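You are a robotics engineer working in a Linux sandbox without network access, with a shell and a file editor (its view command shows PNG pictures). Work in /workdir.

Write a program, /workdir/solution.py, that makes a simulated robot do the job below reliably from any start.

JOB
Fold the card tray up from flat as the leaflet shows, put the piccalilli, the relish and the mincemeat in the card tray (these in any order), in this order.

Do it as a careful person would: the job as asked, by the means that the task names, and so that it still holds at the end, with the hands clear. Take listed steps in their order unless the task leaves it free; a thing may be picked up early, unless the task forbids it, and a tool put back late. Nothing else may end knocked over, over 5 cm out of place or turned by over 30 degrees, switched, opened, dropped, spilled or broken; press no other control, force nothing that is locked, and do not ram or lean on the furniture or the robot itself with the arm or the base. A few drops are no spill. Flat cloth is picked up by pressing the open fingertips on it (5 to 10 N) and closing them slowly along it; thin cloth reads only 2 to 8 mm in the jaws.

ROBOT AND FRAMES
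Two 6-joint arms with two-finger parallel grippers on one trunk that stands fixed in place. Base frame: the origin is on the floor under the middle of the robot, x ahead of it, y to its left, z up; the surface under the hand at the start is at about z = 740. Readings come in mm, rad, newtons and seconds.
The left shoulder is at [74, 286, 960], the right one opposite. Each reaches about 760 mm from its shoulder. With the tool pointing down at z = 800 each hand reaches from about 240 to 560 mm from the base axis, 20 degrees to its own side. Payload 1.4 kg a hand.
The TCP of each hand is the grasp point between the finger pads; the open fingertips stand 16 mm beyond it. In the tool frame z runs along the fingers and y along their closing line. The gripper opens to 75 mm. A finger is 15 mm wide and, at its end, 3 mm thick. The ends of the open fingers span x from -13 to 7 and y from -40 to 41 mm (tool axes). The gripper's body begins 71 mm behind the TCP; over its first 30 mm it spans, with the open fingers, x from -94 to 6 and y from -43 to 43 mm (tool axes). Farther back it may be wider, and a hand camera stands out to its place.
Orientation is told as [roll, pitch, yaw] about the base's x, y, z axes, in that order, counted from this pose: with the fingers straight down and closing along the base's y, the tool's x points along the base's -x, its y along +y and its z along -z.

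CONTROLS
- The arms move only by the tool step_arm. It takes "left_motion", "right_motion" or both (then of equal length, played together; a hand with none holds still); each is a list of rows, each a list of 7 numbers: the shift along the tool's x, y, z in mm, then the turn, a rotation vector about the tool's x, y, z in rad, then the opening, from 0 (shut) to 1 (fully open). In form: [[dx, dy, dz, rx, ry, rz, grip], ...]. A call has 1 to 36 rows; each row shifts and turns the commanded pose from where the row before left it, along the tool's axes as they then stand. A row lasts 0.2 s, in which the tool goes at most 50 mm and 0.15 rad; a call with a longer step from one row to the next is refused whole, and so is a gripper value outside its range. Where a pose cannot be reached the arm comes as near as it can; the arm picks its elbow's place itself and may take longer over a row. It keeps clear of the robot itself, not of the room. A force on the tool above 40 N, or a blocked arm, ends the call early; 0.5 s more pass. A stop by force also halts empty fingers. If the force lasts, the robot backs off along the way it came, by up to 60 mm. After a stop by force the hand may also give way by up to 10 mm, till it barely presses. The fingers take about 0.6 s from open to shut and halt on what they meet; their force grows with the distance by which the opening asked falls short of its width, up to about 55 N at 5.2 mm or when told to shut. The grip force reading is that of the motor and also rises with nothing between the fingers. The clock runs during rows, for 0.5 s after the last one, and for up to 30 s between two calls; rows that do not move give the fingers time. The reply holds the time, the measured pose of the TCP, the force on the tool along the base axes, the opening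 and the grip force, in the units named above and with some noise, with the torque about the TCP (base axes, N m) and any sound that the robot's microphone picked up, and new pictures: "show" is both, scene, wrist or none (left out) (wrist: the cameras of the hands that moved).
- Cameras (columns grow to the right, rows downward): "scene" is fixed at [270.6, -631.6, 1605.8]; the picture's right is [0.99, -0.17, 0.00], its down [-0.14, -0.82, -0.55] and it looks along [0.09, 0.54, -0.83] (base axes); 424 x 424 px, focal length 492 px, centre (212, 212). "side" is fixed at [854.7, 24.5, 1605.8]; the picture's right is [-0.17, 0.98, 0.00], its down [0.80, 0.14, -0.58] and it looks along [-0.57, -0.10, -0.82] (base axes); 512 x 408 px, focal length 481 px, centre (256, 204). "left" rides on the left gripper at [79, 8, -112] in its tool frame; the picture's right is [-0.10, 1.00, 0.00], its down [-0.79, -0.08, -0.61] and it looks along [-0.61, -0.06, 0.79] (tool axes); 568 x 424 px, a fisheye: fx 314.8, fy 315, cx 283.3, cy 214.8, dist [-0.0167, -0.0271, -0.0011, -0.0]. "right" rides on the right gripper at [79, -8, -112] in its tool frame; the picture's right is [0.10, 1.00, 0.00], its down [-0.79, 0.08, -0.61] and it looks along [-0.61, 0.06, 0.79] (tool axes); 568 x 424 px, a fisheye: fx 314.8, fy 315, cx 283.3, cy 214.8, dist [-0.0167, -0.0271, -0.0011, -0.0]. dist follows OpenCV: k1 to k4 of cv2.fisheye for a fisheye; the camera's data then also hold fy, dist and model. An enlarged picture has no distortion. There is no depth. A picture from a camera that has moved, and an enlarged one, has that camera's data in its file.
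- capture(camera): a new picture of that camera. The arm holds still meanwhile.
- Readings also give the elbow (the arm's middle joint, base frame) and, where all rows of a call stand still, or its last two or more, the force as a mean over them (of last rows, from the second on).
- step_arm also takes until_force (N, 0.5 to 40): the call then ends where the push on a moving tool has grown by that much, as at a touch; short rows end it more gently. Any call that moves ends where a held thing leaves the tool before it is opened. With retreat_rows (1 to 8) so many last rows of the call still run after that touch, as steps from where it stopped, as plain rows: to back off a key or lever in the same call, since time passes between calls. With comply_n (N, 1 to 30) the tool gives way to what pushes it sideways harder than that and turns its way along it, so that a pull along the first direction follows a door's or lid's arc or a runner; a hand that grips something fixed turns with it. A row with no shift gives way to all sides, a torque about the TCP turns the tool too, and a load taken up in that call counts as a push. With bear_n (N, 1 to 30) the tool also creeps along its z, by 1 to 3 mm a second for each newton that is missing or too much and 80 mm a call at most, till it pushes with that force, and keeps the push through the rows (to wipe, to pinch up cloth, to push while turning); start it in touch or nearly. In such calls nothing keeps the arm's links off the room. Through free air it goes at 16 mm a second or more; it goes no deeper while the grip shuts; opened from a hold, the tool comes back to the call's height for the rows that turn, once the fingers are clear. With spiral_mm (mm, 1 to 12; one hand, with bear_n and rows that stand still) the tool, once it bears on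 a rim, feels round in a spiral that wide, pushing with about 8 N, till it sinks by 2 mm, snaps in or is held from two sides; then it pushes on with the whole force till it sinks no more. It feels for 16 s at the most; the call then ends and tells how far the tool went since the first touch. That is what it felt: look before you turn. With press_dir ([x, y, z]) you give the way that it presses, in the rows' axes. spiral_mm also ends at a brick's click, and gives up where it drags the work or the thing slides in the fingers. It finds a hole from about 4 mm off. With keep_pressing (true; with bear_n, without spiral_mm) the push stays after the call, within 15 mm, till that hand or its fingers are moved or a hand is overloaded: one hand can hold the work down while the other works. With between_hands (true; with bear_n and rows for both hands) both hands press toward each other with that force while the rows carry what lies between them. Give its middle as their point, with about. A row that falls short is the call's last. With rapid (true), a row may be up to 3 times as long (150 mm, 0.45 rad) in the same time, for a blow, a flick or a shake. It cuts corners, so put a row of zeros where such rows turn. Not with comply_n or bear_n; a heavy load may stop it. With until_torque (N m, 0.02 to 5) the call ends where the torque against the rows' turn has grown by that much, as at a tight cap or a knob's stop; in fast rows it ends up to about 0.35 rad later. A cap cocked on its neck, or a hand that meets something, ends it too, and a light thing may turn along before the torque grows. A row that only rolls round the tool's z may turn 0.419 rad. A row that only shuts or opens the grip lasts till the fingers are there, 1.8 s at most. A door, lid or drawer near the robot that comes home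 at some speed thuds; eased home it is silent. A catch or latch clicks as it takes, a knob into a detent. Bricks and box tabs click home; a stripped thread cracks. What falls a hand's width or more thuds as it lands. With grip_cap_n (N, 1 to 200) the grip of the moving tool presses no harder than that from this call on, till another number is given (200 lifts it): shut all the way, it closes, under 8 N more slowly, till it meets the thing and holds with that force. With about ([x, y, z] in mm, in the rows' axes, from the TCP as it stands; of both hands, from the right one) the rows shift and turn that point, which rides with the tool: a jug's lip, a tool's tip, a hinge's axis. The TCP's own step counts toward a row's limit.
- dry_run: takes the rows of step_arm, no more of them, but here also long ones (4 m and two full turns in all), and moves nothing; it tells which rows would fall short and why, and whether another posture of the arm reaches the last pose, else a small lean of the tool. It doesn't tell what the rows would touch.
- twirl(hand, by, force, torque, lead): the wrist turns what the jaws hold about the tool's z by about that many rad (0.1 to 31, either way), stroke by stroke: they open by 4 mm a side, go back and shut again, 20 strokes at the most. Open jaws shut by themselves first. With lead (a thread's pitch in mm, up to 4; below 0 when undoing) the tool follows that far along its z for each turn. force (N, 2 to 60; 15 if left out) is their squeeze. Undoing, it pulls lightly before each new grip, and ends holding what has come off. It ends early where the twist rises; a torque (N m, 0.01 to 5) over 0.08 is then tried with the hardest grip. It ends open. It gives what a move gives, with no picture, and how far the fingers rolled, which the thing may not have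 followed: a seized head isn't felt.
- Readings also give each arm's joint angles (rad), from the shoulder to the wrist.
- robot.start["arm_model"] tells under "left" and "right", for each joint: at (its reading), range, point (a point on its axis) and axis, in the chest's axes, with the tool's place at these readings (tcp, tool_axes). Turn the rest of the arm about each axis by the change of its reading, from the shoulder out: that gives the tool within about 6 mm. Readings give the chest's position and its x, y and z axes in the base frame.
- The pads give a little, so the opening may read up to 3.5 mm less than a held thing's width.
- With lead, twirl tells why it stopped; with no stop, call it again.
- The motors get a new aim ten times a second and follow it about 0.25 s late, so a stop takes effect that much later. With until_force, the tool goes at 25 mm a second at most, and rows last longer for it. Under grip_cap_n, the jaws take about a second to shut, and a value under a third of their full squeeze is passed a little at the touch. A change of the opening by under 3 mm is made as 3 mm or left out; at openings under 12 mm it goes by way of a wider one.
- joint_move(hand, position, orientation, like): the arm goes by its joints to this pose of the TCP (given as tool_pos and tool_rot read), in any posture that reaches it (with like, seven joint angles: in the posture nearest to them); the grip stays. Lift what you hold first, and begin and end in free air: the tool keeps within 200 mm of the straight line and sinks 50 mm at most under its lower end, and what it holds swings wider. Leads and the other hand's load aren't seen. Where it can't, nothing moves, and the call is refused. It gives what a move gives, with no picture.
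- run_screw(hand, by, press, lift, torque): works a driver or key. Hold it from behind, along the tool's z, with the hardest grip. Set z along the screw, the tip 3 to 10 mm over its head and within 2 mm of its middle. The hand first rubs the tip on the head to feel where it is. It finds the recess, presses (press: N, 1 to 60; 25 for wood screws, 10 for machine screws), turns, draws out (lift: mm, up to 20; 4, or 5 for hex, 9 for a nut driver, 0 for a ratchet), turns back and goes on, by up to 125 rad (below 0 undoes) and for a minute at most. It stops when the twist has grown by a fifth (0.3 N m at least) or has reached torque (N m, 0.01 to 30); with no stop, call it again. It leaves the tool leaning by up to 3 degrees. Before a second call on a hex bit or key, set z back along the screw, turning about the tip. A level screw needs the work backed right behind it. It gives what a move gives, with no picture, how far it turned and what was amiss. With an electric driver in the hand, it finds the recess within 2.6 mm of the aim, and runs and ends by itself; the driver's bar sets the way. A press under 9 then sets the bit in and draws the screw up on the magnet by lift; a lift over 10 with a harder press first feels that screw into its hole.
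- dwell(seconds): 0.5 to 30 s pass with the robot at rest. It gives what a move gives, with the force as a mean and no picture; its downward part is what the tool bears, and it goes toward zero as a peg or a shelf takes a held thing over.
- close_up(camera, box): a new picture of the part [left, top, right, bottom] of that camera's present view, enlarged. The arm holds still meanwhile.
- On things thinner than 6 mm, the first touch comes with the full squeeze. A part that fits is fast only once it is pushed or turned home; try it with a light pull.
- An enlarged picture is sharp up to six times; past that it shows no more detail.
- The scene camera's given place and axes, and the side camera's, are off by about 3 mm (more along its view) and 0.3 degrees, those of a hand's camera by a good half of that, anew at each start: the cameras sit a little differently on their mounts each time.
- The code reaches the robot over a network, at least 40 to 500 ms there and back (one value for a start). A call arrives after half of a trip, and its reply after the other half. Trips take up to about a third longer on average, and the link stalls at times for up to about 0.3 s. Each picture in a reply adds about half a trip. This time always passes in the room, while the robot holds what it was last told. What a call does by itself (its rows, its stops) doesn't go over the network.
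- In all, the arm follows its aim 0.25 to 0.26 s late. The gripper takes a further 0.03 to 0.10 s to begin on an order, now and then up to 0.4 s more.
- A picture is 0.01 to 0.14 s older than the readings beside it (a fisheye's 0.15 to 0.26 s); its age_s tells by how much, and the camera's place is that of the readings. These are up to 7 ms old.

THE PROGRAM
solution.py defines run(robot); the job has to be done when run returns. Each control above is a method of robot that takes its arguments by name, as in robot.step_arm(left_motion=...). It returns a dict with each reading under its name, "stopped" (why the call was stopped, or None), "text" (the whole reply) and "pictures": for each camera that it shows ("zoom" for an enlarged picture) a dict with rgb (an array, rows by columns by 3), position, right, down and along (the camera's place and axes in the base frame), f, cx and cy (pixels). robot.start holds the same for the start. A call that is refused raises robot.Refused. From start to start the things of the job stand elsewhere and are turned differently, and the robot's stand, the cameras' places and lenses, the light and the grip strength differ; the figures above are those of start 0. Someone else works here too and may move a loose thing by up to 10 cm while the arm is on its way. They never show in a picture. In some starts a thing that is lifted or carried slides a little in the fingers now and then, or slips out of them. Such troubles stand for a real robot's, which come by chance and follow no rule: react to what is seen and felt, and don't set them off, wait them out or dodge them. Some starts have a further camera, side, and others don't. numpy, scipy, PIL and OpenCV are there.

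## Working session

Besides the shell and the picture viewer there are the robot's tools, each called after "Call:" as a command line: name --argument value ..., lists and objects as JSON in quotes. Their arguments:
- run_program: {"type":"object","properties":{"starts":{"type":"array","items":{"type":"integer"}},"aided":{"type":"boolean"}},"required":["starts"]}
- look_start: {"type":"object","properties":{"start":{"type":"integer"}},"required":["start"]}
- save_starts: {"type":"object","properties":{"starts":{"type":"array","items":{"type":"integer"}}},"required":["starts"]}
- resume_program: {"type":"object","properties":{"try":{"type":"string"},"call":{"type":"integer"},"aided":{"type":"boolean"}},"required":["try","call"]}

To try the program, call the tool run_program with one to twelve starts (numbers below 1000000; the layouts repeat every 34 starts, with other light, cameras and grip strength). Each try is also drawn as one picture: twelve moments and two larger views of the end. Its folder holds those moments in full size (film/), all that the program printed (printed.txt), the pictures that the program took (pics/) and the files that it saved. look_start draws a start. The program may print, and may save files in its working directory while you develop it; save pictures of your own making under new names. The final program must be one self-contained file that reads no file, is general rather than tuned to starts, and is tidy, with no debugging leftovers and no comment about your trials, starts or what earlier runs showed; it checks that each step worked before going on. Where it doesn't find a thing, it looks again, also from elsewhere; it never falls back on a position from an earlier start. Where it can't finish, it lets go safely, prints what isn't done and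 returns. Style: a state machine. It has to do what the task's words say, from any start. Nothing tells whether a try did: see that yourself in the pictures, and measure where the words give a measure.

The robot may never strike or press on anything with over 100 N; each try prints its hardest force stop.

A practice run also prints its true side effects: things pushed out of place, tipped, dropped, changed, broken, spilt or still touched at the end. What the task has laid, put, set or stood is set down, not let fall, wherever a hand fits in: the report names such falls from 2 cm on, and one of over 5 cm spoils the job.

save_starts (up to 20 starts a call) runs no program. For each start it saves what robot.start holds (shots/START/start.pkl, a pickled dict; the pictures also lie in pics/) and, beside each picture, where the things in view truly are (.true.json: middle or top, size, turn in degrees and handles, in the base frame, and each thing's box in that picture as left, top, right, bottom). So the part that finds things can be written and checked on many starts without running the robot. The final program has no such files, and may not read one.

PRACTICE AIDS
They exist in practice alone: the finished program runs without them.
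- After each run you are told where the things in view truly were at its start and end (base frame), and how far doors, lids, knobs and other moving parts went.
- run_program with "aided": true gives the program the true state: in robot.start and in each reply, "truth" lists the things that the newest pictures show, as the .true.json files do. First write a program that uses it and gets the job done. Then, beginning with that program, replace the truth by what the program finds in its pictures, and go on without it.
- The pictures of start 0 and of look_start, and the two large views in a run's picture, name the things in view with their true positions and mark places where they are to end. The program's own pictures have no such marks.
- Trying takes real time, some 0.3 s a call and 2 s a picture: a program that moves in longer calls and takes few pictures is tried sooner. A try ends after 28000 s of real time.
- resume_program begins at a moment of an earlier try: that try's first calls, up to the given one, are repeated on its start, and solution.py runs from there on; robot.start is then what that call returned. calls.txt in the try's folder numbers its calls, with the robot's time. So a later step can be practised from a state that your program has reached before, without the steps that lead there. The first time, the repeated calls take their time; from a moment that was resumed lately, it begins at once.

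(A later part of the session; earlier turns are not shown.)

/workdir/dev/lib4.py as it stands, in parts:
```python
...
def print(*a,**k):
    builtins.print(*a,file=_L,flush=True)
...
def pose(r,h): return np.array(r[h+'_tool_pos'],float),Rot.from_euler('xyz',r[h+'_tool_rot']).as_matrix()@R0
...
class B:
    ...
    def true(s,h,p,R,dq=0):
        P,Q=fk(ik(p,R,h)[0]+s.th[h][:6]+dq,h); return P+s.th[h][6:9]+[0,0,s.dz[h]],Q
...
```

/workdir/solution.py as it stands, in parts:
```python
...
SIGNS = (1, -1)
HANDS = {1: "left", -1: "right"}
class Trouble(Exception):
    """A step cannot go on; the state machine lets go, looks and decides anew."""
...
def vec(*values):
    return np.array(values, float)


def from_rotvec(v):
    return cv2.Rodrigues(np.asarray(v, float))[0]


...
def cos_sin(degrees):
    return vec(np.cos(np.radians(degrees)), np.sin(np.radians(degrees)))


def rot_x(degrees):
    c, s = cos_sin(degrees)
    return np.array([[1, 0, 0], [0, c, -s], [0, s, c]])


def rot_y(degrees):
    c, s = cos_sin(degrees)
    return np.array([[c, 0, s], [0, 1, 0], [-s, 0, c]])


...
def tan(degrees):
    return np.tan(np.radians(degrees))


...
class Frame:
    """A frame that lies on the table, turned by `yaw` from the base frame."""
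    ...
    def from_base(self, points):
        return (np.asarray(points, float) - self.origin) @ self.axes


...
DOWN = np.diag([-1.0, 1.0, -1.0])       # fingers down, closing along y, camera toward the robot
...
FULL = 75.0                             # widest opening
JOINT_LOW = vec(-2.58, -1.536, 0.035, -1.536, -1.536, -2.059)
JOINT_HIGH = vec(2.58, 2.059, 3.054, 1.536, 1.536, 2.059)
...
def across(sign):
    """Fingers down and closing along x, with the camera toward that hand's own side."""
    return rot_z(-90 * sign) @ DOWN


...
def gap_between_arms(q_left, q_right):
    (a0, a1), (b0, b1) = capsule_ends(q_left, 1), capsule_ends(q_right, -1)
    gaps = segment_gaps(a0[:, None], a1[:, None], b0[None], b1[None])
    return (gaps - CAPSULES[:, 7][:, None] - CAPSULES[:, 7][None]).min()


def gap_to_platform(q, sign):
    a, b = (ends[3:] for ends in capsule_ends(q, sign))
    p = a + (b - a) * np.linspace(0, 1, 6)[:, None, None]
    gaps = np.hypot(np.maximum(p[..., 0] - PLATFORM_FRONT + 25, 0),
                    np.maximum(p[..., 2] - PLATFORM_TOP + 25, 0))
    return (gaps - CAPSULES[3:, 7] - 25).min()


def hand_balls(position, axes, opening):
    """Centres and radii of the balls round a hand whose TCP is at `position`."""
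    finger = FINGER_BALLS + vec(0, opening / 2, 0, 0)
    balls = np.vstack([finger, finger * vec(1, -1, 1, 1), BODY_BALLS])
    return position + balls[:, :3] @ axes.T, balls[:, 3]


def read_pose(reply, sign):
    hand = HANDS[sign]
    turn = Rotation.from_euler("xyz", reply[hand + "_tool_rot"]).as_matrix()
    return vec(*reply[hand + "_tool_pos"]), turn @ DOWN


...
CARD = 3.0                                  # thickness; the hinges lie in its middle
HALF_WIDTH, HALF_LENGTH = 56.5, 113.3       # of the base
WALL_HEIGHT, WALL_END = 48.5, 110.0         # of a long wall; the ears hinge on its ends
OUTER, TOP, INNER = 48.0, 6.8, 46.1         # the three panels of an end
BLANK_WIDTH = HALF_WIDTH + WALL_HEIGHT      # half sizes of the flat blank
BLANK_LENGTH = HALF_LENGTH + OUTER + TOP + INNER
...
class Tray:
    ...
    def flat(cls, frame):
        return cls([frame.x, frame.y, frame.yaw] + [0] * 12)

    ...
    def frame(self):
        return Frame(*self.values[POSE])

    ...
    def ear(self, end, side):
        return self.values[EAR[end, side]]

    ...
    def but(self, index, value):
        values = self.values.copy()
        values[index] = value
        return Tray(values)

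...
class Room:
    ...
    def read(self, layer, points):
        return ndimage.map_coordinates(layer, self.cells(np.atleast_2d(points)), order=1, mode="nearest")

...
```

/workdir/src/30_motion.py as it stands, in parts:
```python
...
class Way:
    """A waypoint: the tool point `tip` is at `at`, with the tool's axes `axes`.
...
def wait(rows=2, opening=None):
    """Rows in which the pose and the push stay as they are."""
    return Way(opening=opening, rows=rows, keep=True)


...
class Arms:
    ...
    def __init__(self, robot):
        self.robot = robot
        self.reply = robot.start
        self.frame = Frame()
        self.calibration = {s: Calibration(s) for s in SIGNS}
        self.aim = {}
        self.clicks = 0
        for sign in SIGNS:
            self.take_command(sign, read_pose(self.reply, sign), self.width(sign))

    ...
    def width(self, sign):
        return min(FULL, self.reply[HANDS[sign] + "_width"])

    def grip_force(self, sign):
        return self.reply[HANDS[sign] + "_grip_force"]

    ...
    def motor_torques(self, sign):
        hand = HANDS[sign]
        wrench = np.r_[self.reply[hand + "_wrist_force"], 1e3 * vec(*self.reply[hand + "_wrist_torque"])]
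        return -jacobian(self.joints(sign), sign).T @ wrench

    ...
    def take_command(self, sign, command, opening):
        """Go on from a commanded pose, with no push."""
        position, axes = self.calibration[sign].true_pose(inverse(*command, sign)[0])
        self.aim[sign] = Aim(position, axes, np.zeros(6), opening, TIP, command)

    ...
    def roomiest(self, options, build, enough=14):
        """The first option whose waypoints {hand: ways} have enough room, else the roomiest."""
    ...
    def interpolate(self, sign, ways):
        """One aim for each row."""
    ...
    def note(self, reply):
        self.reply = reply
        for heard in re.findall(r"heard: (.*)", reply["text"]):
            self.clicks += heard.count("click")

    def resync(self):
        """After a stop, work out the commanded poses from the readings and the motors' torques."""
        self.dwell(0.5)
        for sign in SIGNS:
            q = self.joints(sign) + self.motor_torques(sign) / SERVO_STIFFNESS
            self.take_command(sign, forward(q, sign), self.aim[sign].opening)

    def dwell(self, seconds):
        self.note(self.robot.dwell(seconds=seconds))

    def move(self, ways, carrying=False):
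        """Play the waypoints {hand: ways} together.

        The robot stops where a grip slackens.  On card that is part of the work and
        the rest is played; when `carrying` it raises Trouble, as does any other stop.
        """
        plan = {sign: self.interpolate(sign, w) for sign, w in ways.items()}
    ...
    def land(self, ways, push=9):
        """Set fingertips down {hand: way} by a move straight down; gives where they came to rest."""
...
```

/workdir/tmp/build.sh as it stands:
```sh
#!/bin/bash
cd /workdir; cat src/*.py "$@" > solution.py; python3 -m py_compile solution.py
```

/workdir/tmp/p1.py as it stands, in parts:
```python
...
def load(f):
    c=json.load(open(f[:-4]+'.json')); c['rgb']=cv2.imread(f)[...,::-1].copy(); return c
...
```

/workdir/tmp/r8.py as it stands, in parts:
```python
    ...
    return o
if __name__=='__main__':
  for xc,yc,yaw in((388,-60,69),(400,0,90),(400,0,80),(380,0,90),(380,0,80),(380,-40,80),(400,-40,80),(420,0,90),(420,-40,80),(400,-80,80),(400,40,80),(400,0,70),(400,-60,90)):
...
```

View /workdir/tmp/a.png

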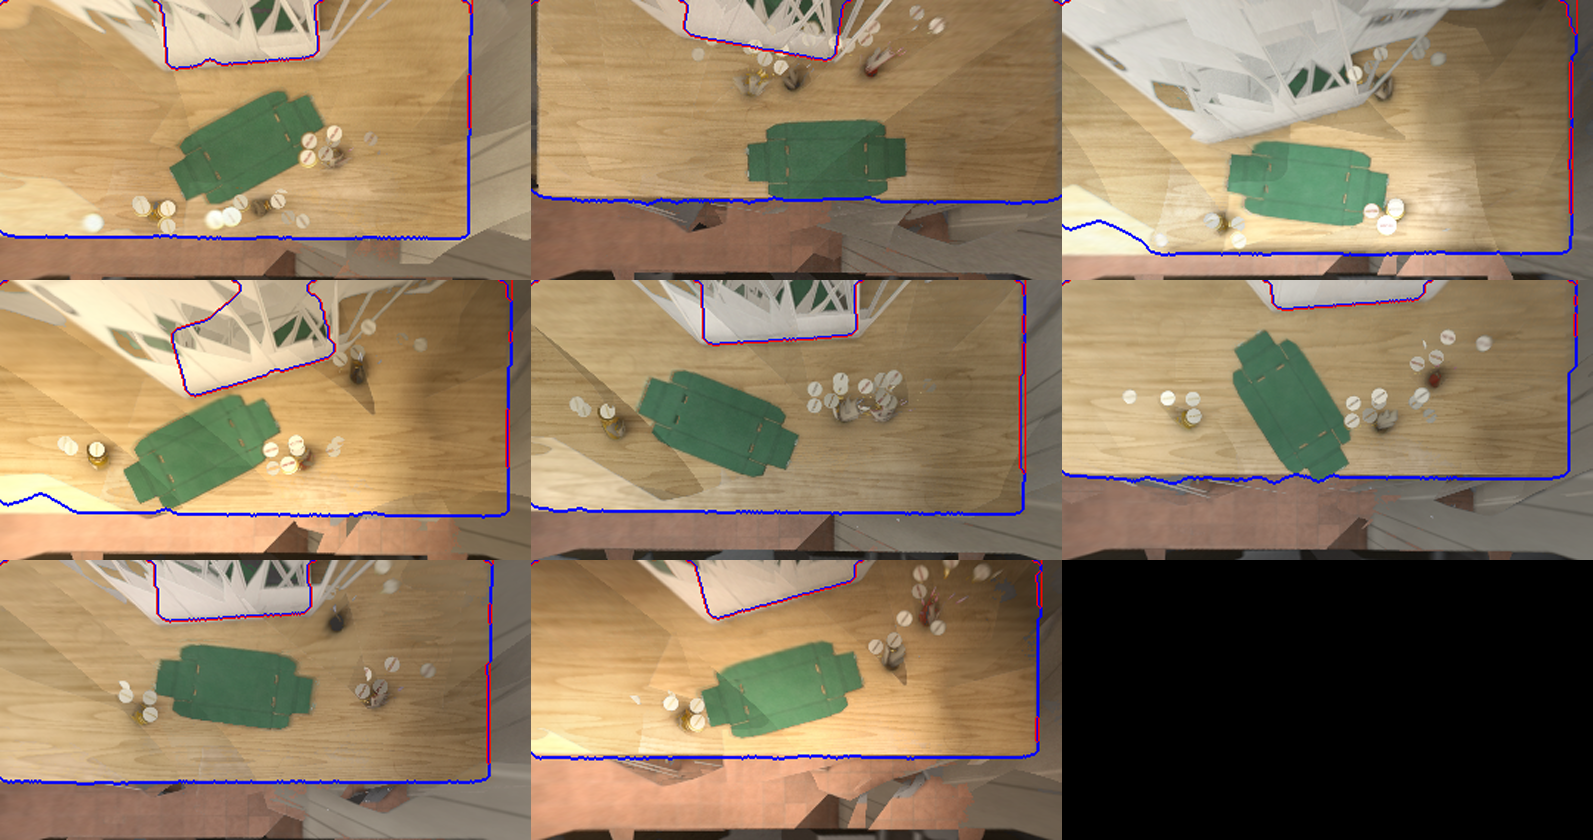

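```bash
cd /workdir; python3 - <<'E'
import re
s=open('src/30_motion.py').read()
old=s[s.index('    def resync(self):'):s.index('    def dwell(self')]
new='''    def resync(self):
        """A stop resets the commanded poses to about where the arms are."""
        self.dwell(0.5)
        self.exact = False
        for sign in SIGNS:
            self.take_command(sign, read_pose(self.reply, sign), self.aim[sign].opening)

    def make_exact(self):
        """In free air, give the commanded poses outright, so that they are known again after a stop."""
        for sign in () if self.exact else SIGNS:
            position, axes = self.aim[sign].command
            turn = Rotation.from_matrix(axes @ DOWN).as_euler("xyz")
            self.note(self.robot.joint_move(hand=HANDS[sign], position=position.tolist(), orientation=turn.tolist()))
        self.exact = True

'''
s=s.replace(old,new).replace("        self.clicks = 0\n","        self.clicks = 0\n        self.exact = True\n")
open('src/30_motion.py','w').write(s)
E
cat > src/60_folding.py <<'E'
# ----------------------------------------------------------------------- folding
#
# Each step begins and ends with both hands above the tray, and `arms.frame` is the
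# tray's frame.  The hand on an end's side works on that end while the other holds
# the tray down.  Card springs back, so every crease is bent well beyond its place.

CARRIER, PINCHER = 1, -1        # one hand tips the blank up by a flap, the other takes a long wall


def above(sign, axes=DOWN, opening=None):
    return Way((0, sign * 220, 140), axes, opening)


def along_flap(end, angle, twist=0):
    """Tool axes with the fingers in the plane of a panel that rises outward at `angle`."""
    return rot_x(end * (angle - 90)) @ rot_y(twist) @ DOWN


def pad(side, opening, x=0):
    """The tool point at the end of one finger."""
    return vec(x, side * opening / 2, 16)


def at_end(end, y, z, axes, opening, rows=3, tip=None, push=None):
    """A waypoint on the tray's middle line; `y` and the first part of `push` count outward."""
    return Way((0, end * y, z), axes, opening, rows, tip, push and (0, end * push[0], push[1]))


def on_flap(end, angle, opening=0, rows=3, depth=28, outer=0, push=None):
    """The fingertips `depth` down the flap, which stands at `angle` on an outer wall at `outer`."""
    y, z = (vec(HALF_LENGTH, CARD / 2) + (OUTER + TOP / 2) * cos_sin(outer)
            + (INNER + TOP / 2 - depth) * cos_sin(angle))
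    return at_end(end, y, z, along_flap(end, angle), opening, rows, push=push)


def check_pinch(arms, sign, what):
    if not 0.8 < arms.width(sign) < 8:
        raise Trouble(f"the pinch missed the {what}")


def hold_down(arms, sign, at, axes, force):
    """Press shut fingertips on the card; gives the waypoints that take the hand off again."""
    arms.move({sign: [Way((*at, 110), axes, 0)]})
    spot = arms.land({sign: Way((*at, CARD), axes, 0)})[sign]
    arms.move({sign: [Way(spot, rows=2, force=(0, 0, -force))]})
    return [Way(spot, rows=2), Way(spot + vec(0, 0, 110)), above(sign)]


def pry_flap(arms, end, push=12):
    """Lift the flap at an end off the table, by the friction of a pad that pushes on its edge."""
    opening = 42

    def work(y, z, tilt, force=None, rows=3):
        return at_end(end, y, z, rot_x(end * tilt) @ DOWN, opening, rows, pad(end, opening, 1), force)

    def hold(outward, down, rows):
        return Way(spot, rows=rows, force=(0, end * outward, -down))

    def arc(angle, rows):
        (c, s), radius = cos_sin(angle), np.interp(angle, (15, 50), (50, 47))
        inward, upward = np.interp(angle, (25, 60), (push, 7)), np.interp(angle, (0, 15, 60), (1, 1.5, 2))
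        return work(edge - radius + radius * c, table + radius * s, np.interp(angle, (0, 20, 70), (-6, 8, 0)),
                    (-inward * c - upward * s, upward * c - inward * s), rows)

    arms.move({end: [at_end(end, 200, 110, DOWN, opening)], -end: [at_end(end, -95, 110, DOWN, 0)]})
    landed = arms.land({end: work(BLANK_LENGTH + 7, 0, -6), -end: at_end(end, -95, CARD, DOWN, 0)})
    spot, (_, y, table) = landed[-end], landed[end]
    arms.move({end: [work(end * y, table, -6, (0, -6), 2), work(BLANK_LENGTH, table, -6, (-push, -6), 5), wait()],
               -end: [hold(0, 20, 2), hold(0.8 * push, 22, 5), wait()]})
    edge = end * arms.where(end)[1]
    if edge < BLANK_LENGTH - 12:
        raise Trouble("the fingertip missed the flap's edge")
    arms.move({end: [arc(a, 3) for a in (7, 15, 25, 35, 45)] + [arc(a, 2) for a in (60, 75, 88)] + [wait()],
               -end: [wait(6), hold(5, 20, 9), hold(2, 20, 6)]})
    arms.move({end: [work(edge - 19, 42, 0), work(edge + 8, 42, 0), work(edge, 110, 0), above(end)],
               -end: [hold(0, 18, 3), wait(3), Way(spot, rows=2), Way(spot + vec(0, 0, 60)), above(-end)]})


def crease_flap(arms, end):
    """Scoop a slightly raised flap into the jaws and bend it, so that it stays up as a handle."""
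    def scoop(y, z, opening):
        return at_end(end, y, z, along_flap(end, 50), opening, tip=pad(end, opening))

    arms.move({end: [scoop(235, 60, 70), scoop(232, 9, 70), scoop(196, 8, 70), scoop(192, 10, 30),
                     on_flap(end, 50), wait()], -end: [above(-end)]})
    check_pinch(arms, end, "flap")
    arms.move({end: [on_flap(end, a) for a in (70, 90, 112)] + [wait()] + [on_flap(end, a) for a in (90, 62)]
               + [on_flap(end, 62, 36), wait(1), on_flap(end, 62, 36, depth=-30), above(end)]})


def on_wall(side, angle, hinge=None, opening=0, rows=3, depth=26, below=0, y=-15, **push):
    """The pincher's tips `depth` down a long wall that leaves its hinge (x, z) at `angle`."""
    (x, z), (c, s), out = hinge or (side * HALF_WIDTH, CARD / 2), cos_sin(angle), WALL_HEIGHT - depth
    at = (x + side * (out * c + below * s), y + PINCHER * (out - 18.5) * tan(20), z + out * s - below * c)
    return Way(at, rot_y(side * (90 - angle)) @ rot_x(-20 * PINCHER) @ across(PINCHER), opening, rows, **push)


def raise_wall(arms, tray, side, home):
    """Tip the blank up by a flap, pinch a long wall in the air, lay the blank down at `home` and bend the wall in."""
    roll, twist, angle = (-52, 0, 78) if side > 0 else (26, -30, 48)
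    pivot = vec(-side * (BLANK_WIDTH if tray.wall(-side) < 30 else HALF_WIDTH + 0.5), 0, 0)

    def rolled(point, part):
        return pivot + rot_y(roll * part) @ (point - pivot)

    def handle(depth=28, opening=0, part=0.0, rows=3):
        at = vec(*on_flap(CARRIER, 60, depth=depth).at) + vec((28 - depth) * tan(twist), 0, 0)
        return Way(rolled(at, part) + vec(0, 0, 2 * (part > 0)),
                   rot_y(roll * part) @ along_flap(CARRIER, 60, twist), opening, rows)

    def hinge(part):
        return tuple(rolled(vec(side * HALF_WIDTH, 0, CARD / 2), part)[::2])

    def let_go_of_handle(part):
        return [handle(opening=36, part=part), wait(1), handle(-12, 36, part), Way((0, CARRIER * 260, 170), DOWN)]

    arms.move({CARRIER: [handle(-30, 36), handle(0, 36), handle(28, 36), handle(rows=4), wait()],
               PINCHER: [above(PINCHER, across(PINCHER), 70)]})
    check_pinch(arms, CARRIER, "flap")
    below = 30 * cos_sin(angle - abs(roll) - tray.wall(side))[1]
    near = on_wall(side, angle, hinge(1), 70, depth=-35, below=below)
    arms.move({CARRIER: [handle(part=k / 4) for k in (1, 2, 3, 4)] + [wait(1)]})
    arms.move({PINCHER: [near, on_wall(side, angle, hinge(1), 70, below=below),
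                         on_wall(side, angle, hinge(1), rows=6), wait()]})
    if not 0.8 < arms.width(PINCHER) < 8:
        arms.move({PINCHER: [wait(3, 70), near, above(PINCHER, across(PINCHER))]})
        arms.move({CARRIER: [handle(part=k / 4) for k in (3, 2, 1, 0)] + let_go_of_handle(0)})
        raise Trouble("the pinch missed the long wall")
    arms.move({CARRIER: let_go_of_handle(1)})
    arms.frame = home
    down = [on_wall(side, angle + (95 - angle) * k / 4, hinge(1 - k / 4), torque=(0, -side * 50 * k, 0))
            for k in (1, 2, 3, 4)]
    over = [on_wall(side, a, rows=4, force=(0, 0, -4), torque=(0, -side * 220, 0)) for a in (115, 134)]
    arms.move({PINCHER: down + over + [wait(), on_wall(side, 110), on_wall(side, 80), wait(3, 30),
                                       on_wall(side, 80, opening=30, depth=-40), above(PINCHER, across(PINCHER))]})


def press_wall(arms, side, goal=150):
    """With one fingertip on the tray's floor, close the other over a long wall and hold it bent in."""
    def anchored(slant, opening, lean, rows=3, push=None, x=0, z=0):
        axes = rot_y(-side * lean) @ rot_x(-PINCHER * slant) @ across(PINCHER)
        return Way((side * x, -15, CARD + 4 * cos_sin(lean)[1] + z), axes, opening, rows,
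                   pad(-side * PINCHER, opening, 7), push and (-side * push[0], 0, -push[1]))

    (c, s), (lean_c, lean_s) = cos_sin(180 - goal), cos_sin(35)
    shut = (CARD / 2 - 1.5 * CARD * c + HALF_WIDTH * s) / (lean_s * c + lean_c * s)
    slant = arms.roomiest((10, 14, 18, 22), lambda a: {PINCHER: [anchored(a, shut, 35, push=(3, 23))]})

    def way(*args, **kwargs):
        return anchored(slant, *args, **kwargs)

    arms.move({CARRIER: [Way((0, CARRIER * 260, 170), DOWN)],
               PINCHER: [way(FULL, 3, x=22, z=110), way(FULL, 3, x=22, z=40), way(FULL, 3, x=14, z=16),
                         way(FULL, 3, 2, z=9), way(FULL, 4, z=-9), wait(1)]})
    arms.move({PINCHER: [way(FULL, 6, 2, (0, 18)), way(71, 20, 3, (2, 20)), way(61, 30, 3, (3, 20)),
                         way(46, 35, 4, (3, 21)), wait(1), way(shut, 35, 6, (3, 23)), wait(4)]})
    arms.dwell(12)
    arms.move({PINCHER: [way(46, 35, 3, (0, 18)), way(62, 28, 3, (0, 18)), way(FULL, 12, 3, (0, 18)),
                         way(FULL, 8, 2, z=4), way(FULL, 5, 2, x=8, z=14), way(FULL, 5, x=14, z=100),
                         above(PINCHER, across(PINCHER))]})


def fold_ear(arms, tray, end, side, top=155):
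    """Pinch an ear from above and turn it in about its hinge."""
    def axis(wall):
        return vec(side * cos_sin(wall)[0], 0, cos_sin(wall)[1])

    def ray(angle, wall):
        return vec(0, end, 0) * cos_sin(angle)[0] + axis(wall + 90) * cos_sin(angle)[1]

    def on_ear(lean, angle, opening=0, rows=2, up=0, turn=None):
        x, z, wall = side * ray(angle if turn is None else turn, lean), -axis(lean), tray.wall(side)
        at = vec(side * HALF_WIDTH, end * WALL_END, CARD / 2) + 36 * ray(angle, wall) + 24 * axis(wall) - up * z
        return Way(at, np.c_[x, np.cross(z, x), z], opening, rows)

    start = min(tray.ear(end, side), 70) - 3
    first = max(28, start)
    lean = arms.roomiest((86, 89, 92, 95, 98, 101), lambda a: {
        end: [on_ear(a, angle, up=up) for angle in (first, 85, top) for up in (0, 60)]}, enough=6)
    arms.move({end: [above(end, DOWN, 46)]})
    release = hold_down(arms, -end, (-10, -end * 143), DOWN, 14)
    arms.move({end: [on_ear(lean, start, 46, 3, 60, first), on_ear(lean, start, 46, 3, 0, first),
                     on_ear(lean, first, rows=5), wait()]})
    check_pinch(arms, end, "ear")
    arms.move({end: [on_ear(lean, a) for a in np.linspace(first, top, 9)[1:]] + [wait(3)]
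               + [on_ear(lean, a) for a in (130, 115, 100, 85)] + [wait(3, 24), wait(1), on_ear(lean, 85, 24, 3, 60)]})
    arms.move({end: [above(end)], -end: release})


def crease_top(arms, end):
    """Stand an end up by its flap, pinch it by the narrow top panel, and crease the hinge under that."""
    def lifted(outer, angle):
        c, s = cos_sin(outer)
        return on_flap(end, angle, depth=30, outer=outer, push=(-2.5 * s, 2.5 * c))

    def upright(z, rows):
        return at_end(end, HALF_LENGTH + 1.2, z, along_flap(end, 88), 9, rows, push=(-1.5, 0))

    def on_top(outer, angle, opening=0, push=0, up=0):
        c, s = cos_sin(outer)
        y, z = vec(HALF_LENGTH, CARD / 2) + OUTER * vec(c, s) + (2.5 + up) * cos_sin(angle)
        return at_end(end, y, z, along_flap(end, angle), opening, push=(push * s, -push * c))

    arms.move({end: [above(end, DOWN, 36)]})
    release = hold_down(arms, -end, (-10, -end * 45), rot_x(18 * end) @ DOWN, 20)
    arms.move({end: [on_flap(end, 60, 36, depth=-30), on_flap(end, 60, 36, depth=30),
                     on_flap(end, 60, rows=4, depth=30), wait()]})
    check_pinch(arms, end, "flap")
    arms.move({end: [lifted(*a) for a in ((10, 70), (25, 85), (45, 95), (65, 95), (80, 92), (88, 88))] + [wait()]})
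    height, aim = OUTER + CARD, OUTER
    arms.move({end: [wait(3, 9), upright(aim, 5), wait(1)]})
    for _ in range(3):
        excess = arms.where(end)[2] - height
        if excess < 0.7:
            break
        aim -= excess
        arms.move({end: [upright(aim, 2), wait(1)]})
    arms.move({end: [upright(height, 1), wait(1, 0), wait()]})
    check_pinch(arms, end, "top of the end wall")
    arms.move({end: [on_top(*a, push=5) for a in ((75, 95), (60, 100), (45, 105), (30, 108), (18, 110))] + [wait(3)]})
    arms.move({end: [on_top(40, 110), on_top(60, 110, push=-2), on_top(50, 105), on_top(50, 105, 40), wait(1),
                     on_top(50, 105, 40, up=70), above(end)]})
    arms.move({-end: release})


def roll_end(arms, end):
    """Straddle a creased end, roll its flap in over the ears, and drag the flap down into the slots."""
    def outside(y, z, lean, opening, push=None):
        return at_end(end, y, z, along_flap(end, 90 - lean), opening, tip=pad(end, opening), push=push)

    def astride(z, opening, down=0):
        return [at_end(end, HALF_LENGTH - 3.3, z, DOWN, opening, push=(0, -down)), wait()]

    arms.move({end: [above(end, DOWN, FULL)]})
    release = hold_down(arms, -end, (-10, -end * 45), rot_x(18 * end) @ DOWN, 20)
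    arms.move({end: [outside(200, 90, 50, FULL), outside(185, 50, 50, FULL), outside(150, 21, 50, FULL),
                     outside(135, 27, 50, FULL, (-1.5, 0)), outside(122, 37, 48, FULL, (-2.5, 0)),
                     outside(122, 38, 38, 52, (-2, -1)), wait(1)]})
    for way in (outside(121, 36, 20, 47, (-1, -3)), outside(120, 32, 5, 39, (0, -3)),
                outside(118, 24, 0, 27, (1, -3)), outside(117, 19, 0, 16, (1, -2))):
        arms.move({end: [way, wait(1)]})
    for row in ((20, 12), (36, 12), (33, 9), (29, 9, 6), (25, 9, 10), (20, 9, 14), (15, 9, 14)):
        arms.move({end: astride(*row)})
    arms.move({end: astride(18, 30) + astride(90, 30) + [above(end)]})
    arms.move({-end: release})


def press_end(arms, end):
    """Press on top of a rolled end till its tabs click into their slots."""
    def on_top(z, down=0):
        return [at_end(end, HALF_LENGTH - 4.3, z, DOWN, 0, push=(0, -down)), wait()]

    top = OUTER + CARD
    arms.move({end: on_top(110) + on_top(top + 7) + on_top(top - 3), -end: [above(-end)]})
    for force in (10, 18, 25):
        arms.move({end: on_top(top, force)})
    arms.move({end: on_top(top + 40) + [above(end)]})


def shift_tray(arms, tray, home):
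    """Slide a tray back to `home` by a long wall that stands."""
    side = max(SIGNS, key=lambda s: tray.wall(s) - 15 * s)
    angle = tray.wall(side)
    arms.move({CARRIER: [Way((0, CARRIER * 260, 170), DOWN)],
               PINCHER: [on_wall(side, angle, opening=40, depth=-50), on_wall(side, angle, opening=40),
                         on_wall(side, angle, rows=4), wait()]})
    check_pinch(arms, PINCHER, "long wall")
    arms.frame = home
    arms.move({PINCHER: [on_wall(side, angle, rows=10, depth=24), on_wall(side, angle), wait(3, 30),
                         on_wall(side, angle, opening=30, depth=-50), above(PINCHER, across(PINCHER))]})


E
cat > tmp/mock.py <<'E'
import sys; sys.path[:0]=['/workdir','/workdir/tmp']
import solution
from solution import *
np.set_printoptions(precision=1,suppress=True,linewidth=200)
class Mock:
    class Refused(Exception): pass
    def __init__(s):
        s.pose={g:(vec(350,g*230,900),DOWN) for g in SIGNS}; s.start=s.reply(); s.calls=0
    def reply(s):
        r={'stopped':None,'text':''}
        for g in SIGNS:
            h=HANDS[g]; p,R=s.pose[g]
            r.update({h+'_tool_pos':p,h+'_tool_rot':Rotation.from_matrix(R@DOWN).as_euler('xyz'),h+'_width':2.,h+'_grip_force':0,h+'_wrist_force':vec(0,0,0),h+'_wrist_torque':vec(0,0,0)})
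        return r
    def step_arm(s,**k):
        s.calls+=1
        for g in SIGNS:
            p,R=s.pose[g]
            for r in k.get(HANDS[g]+'_motion',[]): p=p+R@r[:3]; R=R@from_rotvec(r[3:6])
            s.pose[g]=p,R
        return s.reply()
    def dwell(s,seconds): return s.reply()
class MArms(Arms):
    def __init__(s):
        super().__init__(Mock()); s.reset()
    def reset(s): s.m=dict(L=99,R=99,plat=99,gap=999); s.balls=[]; s.why={}
    def force(s,g): return vec(0,0,-20)
    def where(s,g,tip=None):
        a=s.aim[g]; p=s.frame.from_base(a.position+a.axes@a.tip); p[2]=max(p[2],0); return p
    def commanded_joints(s,g,aim):
        q,r=super().commanded_joints(g,aim); return q,(max(r,-11) if s.soft else r)
    soft=False
    def move(s,ways,carrying=False):
        s.soft=True; plan={g:s.interpolate(g,w) for g,w in ways.items()}; s.soft=False
        n=max(map(len,plan.values()))
        for i in range(0,n,2):
            A={g:(plan[g][min(i,len(plan[g])-1)] if g in plan else s.aim[g]) for g in SIGNS}; Q={}
            for g in SIGNS:
                q,r=s.commanded_joints(g,A[g]); Q[g]=q; k='L' if g>0 else 'R'
                if r<s.m[k]:
                    s.m[k]=r; d=np.minimum(q-JOINT_LOW,JOINT_HIGH-q); s.why[k]='J%d'%(d.argmin()+1) if abs(200*d.min()-r)<1e-6 else 'far'
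                s.m['plat']=min(s.m['plat'],gap_to_platform(q,g))
                c,rad=hand_balls(A[g].position,A[g].axes,A[g].opening); s.balls.append(np.c_[s.frame.from_base(c),rad])
            s.m['gap']=min(s.m['gap'],gap_between_arms(Q[1],Q[-1]))
        for g in plan: s.aim[g]=plan[g][-1]
def steps(f):
    T=Tray.flat(f); W=T.but([3,4],85)
    S={}
    for e in SIGNS: S['pry%+d'%e]=lambda a,e=e:pry_flap(a,e); S['crease%+d'%e]=lambda a,e=e:crease_flap(a,e)
    S['front1']=lambda a:raise_wall(a,T,-1,f); S['back2']=lambda a:raise_wall(a,T.but(4,85),1,f)
    S['back1']=lambda a:raise_wall(a,T,1,f); S['front2']=lambda a:raise_wall(a,T.but(3,85),-1,f)
    for s in SIGNS: S['press%+d'%s]=lambda a,s=s:press_wall(a,s)
    for e in SIGNS:
        for s in SIGNS: S['ear%+d%+d'%(e,s)]=lambda a,e=e,s=s:fold_ear(a,W,e,s)
    for e in SIGNS:
        S['top%+d'%e]=lambda a,e=e:crease_top(a,e); S['roll%+d'%e]=lambda a,e=e:roll_end(a,e); S['end%+d'%e]=lambda a,e=e:press_end(a,e)
    S['shift']=lambda a:shift_tray(a,W,f)
    return S
def evaluate(f,only=None):
    out={}
    for n,fn in steps(f).items():
        if only and not n.startswith(only): continue
        a=MArms(); a.frame=f; a.move({g:[above(g)] for g in SIGNS}); a.reset(); fn(a); out[n]=(dict(a.m),dict(a.why),np.vstack(a.balls))
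    return out
if __name__=='__main__':
    F=[Frame(*eval(x)) for x in sys.argv[1:]]; E=[evaluate(f) for f in F]
    for n in E[0]:
        print(n.ljust(9),' | '.join(' '.join((f"{k}{m[k]:.0f}"+why.get(k,'')) for k in m if m[k]<(55 if k=='gap' else 22)).ljust(30) for m,why,_ in (e[n] for e in E)))
E
tmp/build.sh; time python3 tmp/mock.py 385,-10,-11 410,-10,-11 360,-10,-7 400,-10,-3
```

```text
pry+1                                    |                                |                                |                               
crease+1                                 |                                |                                |                               
pry-1                                    |                                |                                |                               
crease-1                                 |                                |                                |                               
front1                                   | R21J4                          | plat20                         | R-12J4                        
back2                                    |                                | L16J3 plat7                    | R13J4                         
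back1                                    | R13J4                          | L21J3 plat-7                   | R-6J4 plat11                  
front2    plat17                         | R21J4                          | plat-1                         | R-12J4                        
press+1                                  |                                |                                |                               
press-1                                  |                                |                                | R14far                        
ear+1+1                                  | L8J4                           |                                |                               
ear+1-1                                  |                                |                                |                               
ear-1+1                                  |                                |                                |                               
ear-1-1   gap50                          | gap51                          | gap50                          |                               
top+1                                    |                                | gap50                          | gap53                         
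roll+1                                   |                                |                                |                               
end+1                                    |                                |                                |                               
top-1     gap49                          | gap52                          | gap46                          | gap52                         
roll-1                                   |                                |                                |                               
end-1                                    |                                |                                |                               
shift                                    |                                |                                |                               
real	0m5.544s
user	0m5.502s
sys	0m0.076s
```

```bash
cd /workdir; cat > tmp/t4.py <<'E'
from mock import *
E=evaluate(Frame(390,-10,-11)); B=np.vstack([v[2] for k,v in E.items() if k not in('back1','front2')])
for zmax in (80,130,200):
    b=B[B[:,2]-B[:,3]<zmax]; print('z<',zmax)
    for y in range(-400,400,50):
        m=b[(b[:,1]+b[:,3]>y)&(b[:,1]-b[:,3]<y+50)]
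        if len(m): print('  ',y,round((m[:,0]-m[:,3]).min()),round((m[:,0]+m[:,3]).max()),end=';')
    print()
for k,v in E.items(): print(k,round((v[2][:,2]-v[2][:,3]).min()),round((v[2][-7:,2]).min()),end='; ')
E
cd tmp; python3 t4.py; cd ..; python3 tmp/mock.py 385,-40,-11 385,20,-11 360,-40,-11 360,-40,-4 | grep -v '^[a-z+0-9-]* *| *| *| *$'; python3 - <<'E'
import json,glob
for i in range(34):
    T={}
    for f in glob.glob(f'/workdir/shots/{i}/pics/*.true.json')+glob.glob(f'/workdir/shots/{i}/*.true.json'):
        d=json.load(open(f)); 
        for x in (d if isinstance(d,list) else d.get('things',d)): T[x['name']]=x
    if i==0: print([ (k,{a:b for a,b in v.items() if a not in('box',)}) for k,v in T.items() if 'wall' not in k and 'ear' not in k])
    print(i,[round(v) for v in T['card tray']['centre'][:2]],round(T['card tray']['yaw']%180),*[(k[:3],[round(v) for v in T[k]['centre'][:2]]) for k in T if k[:4]!='card'])
E
```

```text
z< 80
   -350 -4 96;   -300 -9 97;   -250 -74 97;   -200 -107 111;   -150 -92 125;   -100 -80 125;   -50 -133 110;   0 -106 106;   50 -106 125;   100 -92 125;   150 -164 111;   200 -233 97;   250 -233 97;   300 -4 96;
z< 130
   -350 -106 96;   -300 -106 97;   -250 -109 97;   -200 -116 134;   -150 -116 152;   -100 -182 152;   -50 -182 137;   0 -167 136;   50 -116 152;   100 -116 152;   150 -164 134;   200 -233 102;   250 -233 97;   300 -106 96;
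z< 200
   -400 4 84;   -350 -106 96;   -300 -106 97;   -250 -175 119;   -200 -180 147;   -150 -185 155;   -100 -245 155;   -50 -245 147;   0 -221 147;   50 -142 155;   100 -142 155;   150 -164 147;   200 -233 119;   250 -233 101;   300 -191 96;   350 4 84;
pry+1 -10 248; crease+1 4 248; pry-1 -10 248; crease-1 4 248; front1 7 241; back2 8 241; back1 8 241; front2 7 241; press+1 -6 244; press-1 -6 244; ear+1+1 -7 248; ear+1-1 -7 248; ear-1+1 -7 248; ear-1-1 -7 248; top+1 -8 241; roll+1 -8 241; end+1 47 248; top-1 -8 248; roll-1 -8 248; end-1 47 238; shift 21 243; front1                                   |                                | plat19                         | plat21                        
back2                                    |                                |                                | L4J3 plat-8                   
back1                                    |                                | plat12                         | L10J3 plat-18                 
front2    plat17                         | plat17                         | plat-1                         | plat0                         
ear+1-1                                  |                                |                                | gap53                         
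ear-1-1   gap51                          | gap49                          | gap50                          | gap54                         
top+1     gap54                          |                                | gap51                          | gap47                         
top-1     gap50                          | gap49                          | gap46                          | gap48                         
[('card tray', {'name': 'card tray', 'centre': [395.0, -37.0, 741.0], 'size': [226.0, 113.0, 3.0], 'yaw': -125.0, 'tilt': 0, 'foot_top_z': [740.0, 743.0]}), ('piccalilli', {'name': 'piccalilli', 'centre': [326.0, 249.0, 775.0], 'size': [52.0, 52.0, 70.0], 'yaw': -35.0, 'tilt': 0, 'foot_top_z': [740.0, 810.0]}), ('card tray inside', {'name': 'card tray inside', 'top': [399.0, -39.0, 743.0], 'size': [182.0, 86.0], 'yaw': -125.0}), ('relish', {'name': 'relish', 'centre': [576.0, -337.0, 775.0], 'size': [52.0, 52.0, 70.0], 'yaw': -11.0, 'tilt': 0, 'foot_top_z': [740.0, 810.0]}), ('mincemeat', {'name': 'mincemeat', 'centre': [370.0, -399.0, 775.0], 'size': [52.0, 52.0, 70.0], 'yaw': 15.0, 'tilt': 0, 'foot_top_z': [740.0, 810.0]})]
0 [395, -37] 55 ('pic', [326, 249]) ('rel', [576, -337]) ('min', [370, -399])
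1 [371, -20] 58 ('pic', [398, 399]) ('rel', [539, -308]) ('min', [387, -218])
2 [433, -54] 94 ('pic', [446, 307]) ('rel', [494, -391]) ('min', [315, -364])
3 [407, -47] 63 ('pic', [292, 281]) ('rel', [509, -283]) ('min', [345, -414])
4 [415, 38] 77 ('pic', [291, 277]) ('rel', [406, -294]) ('min', [557, -221])
5 [495, 38] 105 ('pic', [405, 299]) ('rel', [681, -352]) ('min', [564, -259])
6 [386, 81] 90 ('pic', [496, 335]) ('rel', [310, -312]) ('min', [446, -203])
7 [489, 8] 110 ('pic', [404, 315]) ('rel', [466, -335]) ('min', [591, -222])
8 [430, -57] 73 ('pic', [395, 297]) ('rel', [466, -304]) ('min', [604, -58])
9 [369, 62] 53 ('pic', [257, 307]) ('rel', [551, -177]) ('min', [238, -311])
10 [447, 20] 126 ('pic', [243, 166]) ('rel', [286, -263]) ('min', [443, -343])
11 [463, 48] 119 ('pic', [284, 295]) ('rel', [431, -182]) ('min', [298, 12])
12 [378, -101] 103 ('pic', [501, 297]) ('rel', [516, -432]) ('min', [557, -246])
13 [489, 95] 69 ('pic', [385, 507]) ('rel', [442, -268]) ('min', [499, -165])
14 [495, 14] 88 ('pic', [547, 377]) ('rel', [422, -319]) ('min', [342, -86])
15 [364, 186] 124 ('pic', [487, 487]) ('rel', [367, -184]) ('min', [515, -238])
16 [423, -80] 92 ('pic', [611, 129]) ('rel', [663, -196]) ('min', [625, 16])
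17 [482, 108] 57 ('pic', [419, 367]) ('rel', [641, -281]) ('min', [575, -166])
18 [497, 160] 87 ('pic', [455, 423]) ('rel', [353, -164]) ('min', [487, -117])
19 [361, 47] 83 ('pic', [249, 272]) ('rel', [277, -186]) ('min', [601, -155])
20 [475, 140] 116 ('pic', [316, 347]) ('rel', [468, -218]) ('min', [315, -243])
21 [389, 172] 117 ('pic', [359, 447]) ('rel', [359, -104]) ('min', [591, -245])
22 [498, -112] 59 ('pic', [431, 278]) ('rel', [559, -408]) ('min', [401, -348])
23 [403, 84] 69 ('pic', [288, 485]) ('rel', [315, -172]) ('min', [311, -270])
24 [491, -94] 96 ('pic', [312, 157]) ('rel', [342, -372]) ('min', [574, -359])
25 [398, -71] 67 ('pic', [462, 370]) ('rel', [427, -290]) ('min', [513, -359])
26 [457, 208] 69 ('pic', [436, 487]) ('rel', [488, -236]) ('min', [482, -129])
27 [378, -46] 79 ('pic', [507, 216]) ('rel', [385, -366]) ('min', [526, -313])
28 [466, 85] 86 ('pic', [349, 247]) ('rel', [541, -318]) ('min', [608, -169])
29 [521, 32] 101 ('pic', [423, 466]) ('rel', [687, -186]) ('min', [461, -227])
30 [502, 97] 32 ('pic', [459, 375]) ('rel', [571, -283]) ('min', [450, -145])
31 [319, 95] 64 ('pic', [496, 385]) ('rel', [467, -141]) ('min', [476, 13])
32 [471, -13] 87 ('pic', [434, 292]) ('rel', [545, -265]) ('min', [580, -426])
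33 [526, 78] 83 ('pic', [442, 331]) ('rel', [490, -299]) ('min', [686, -191])
```

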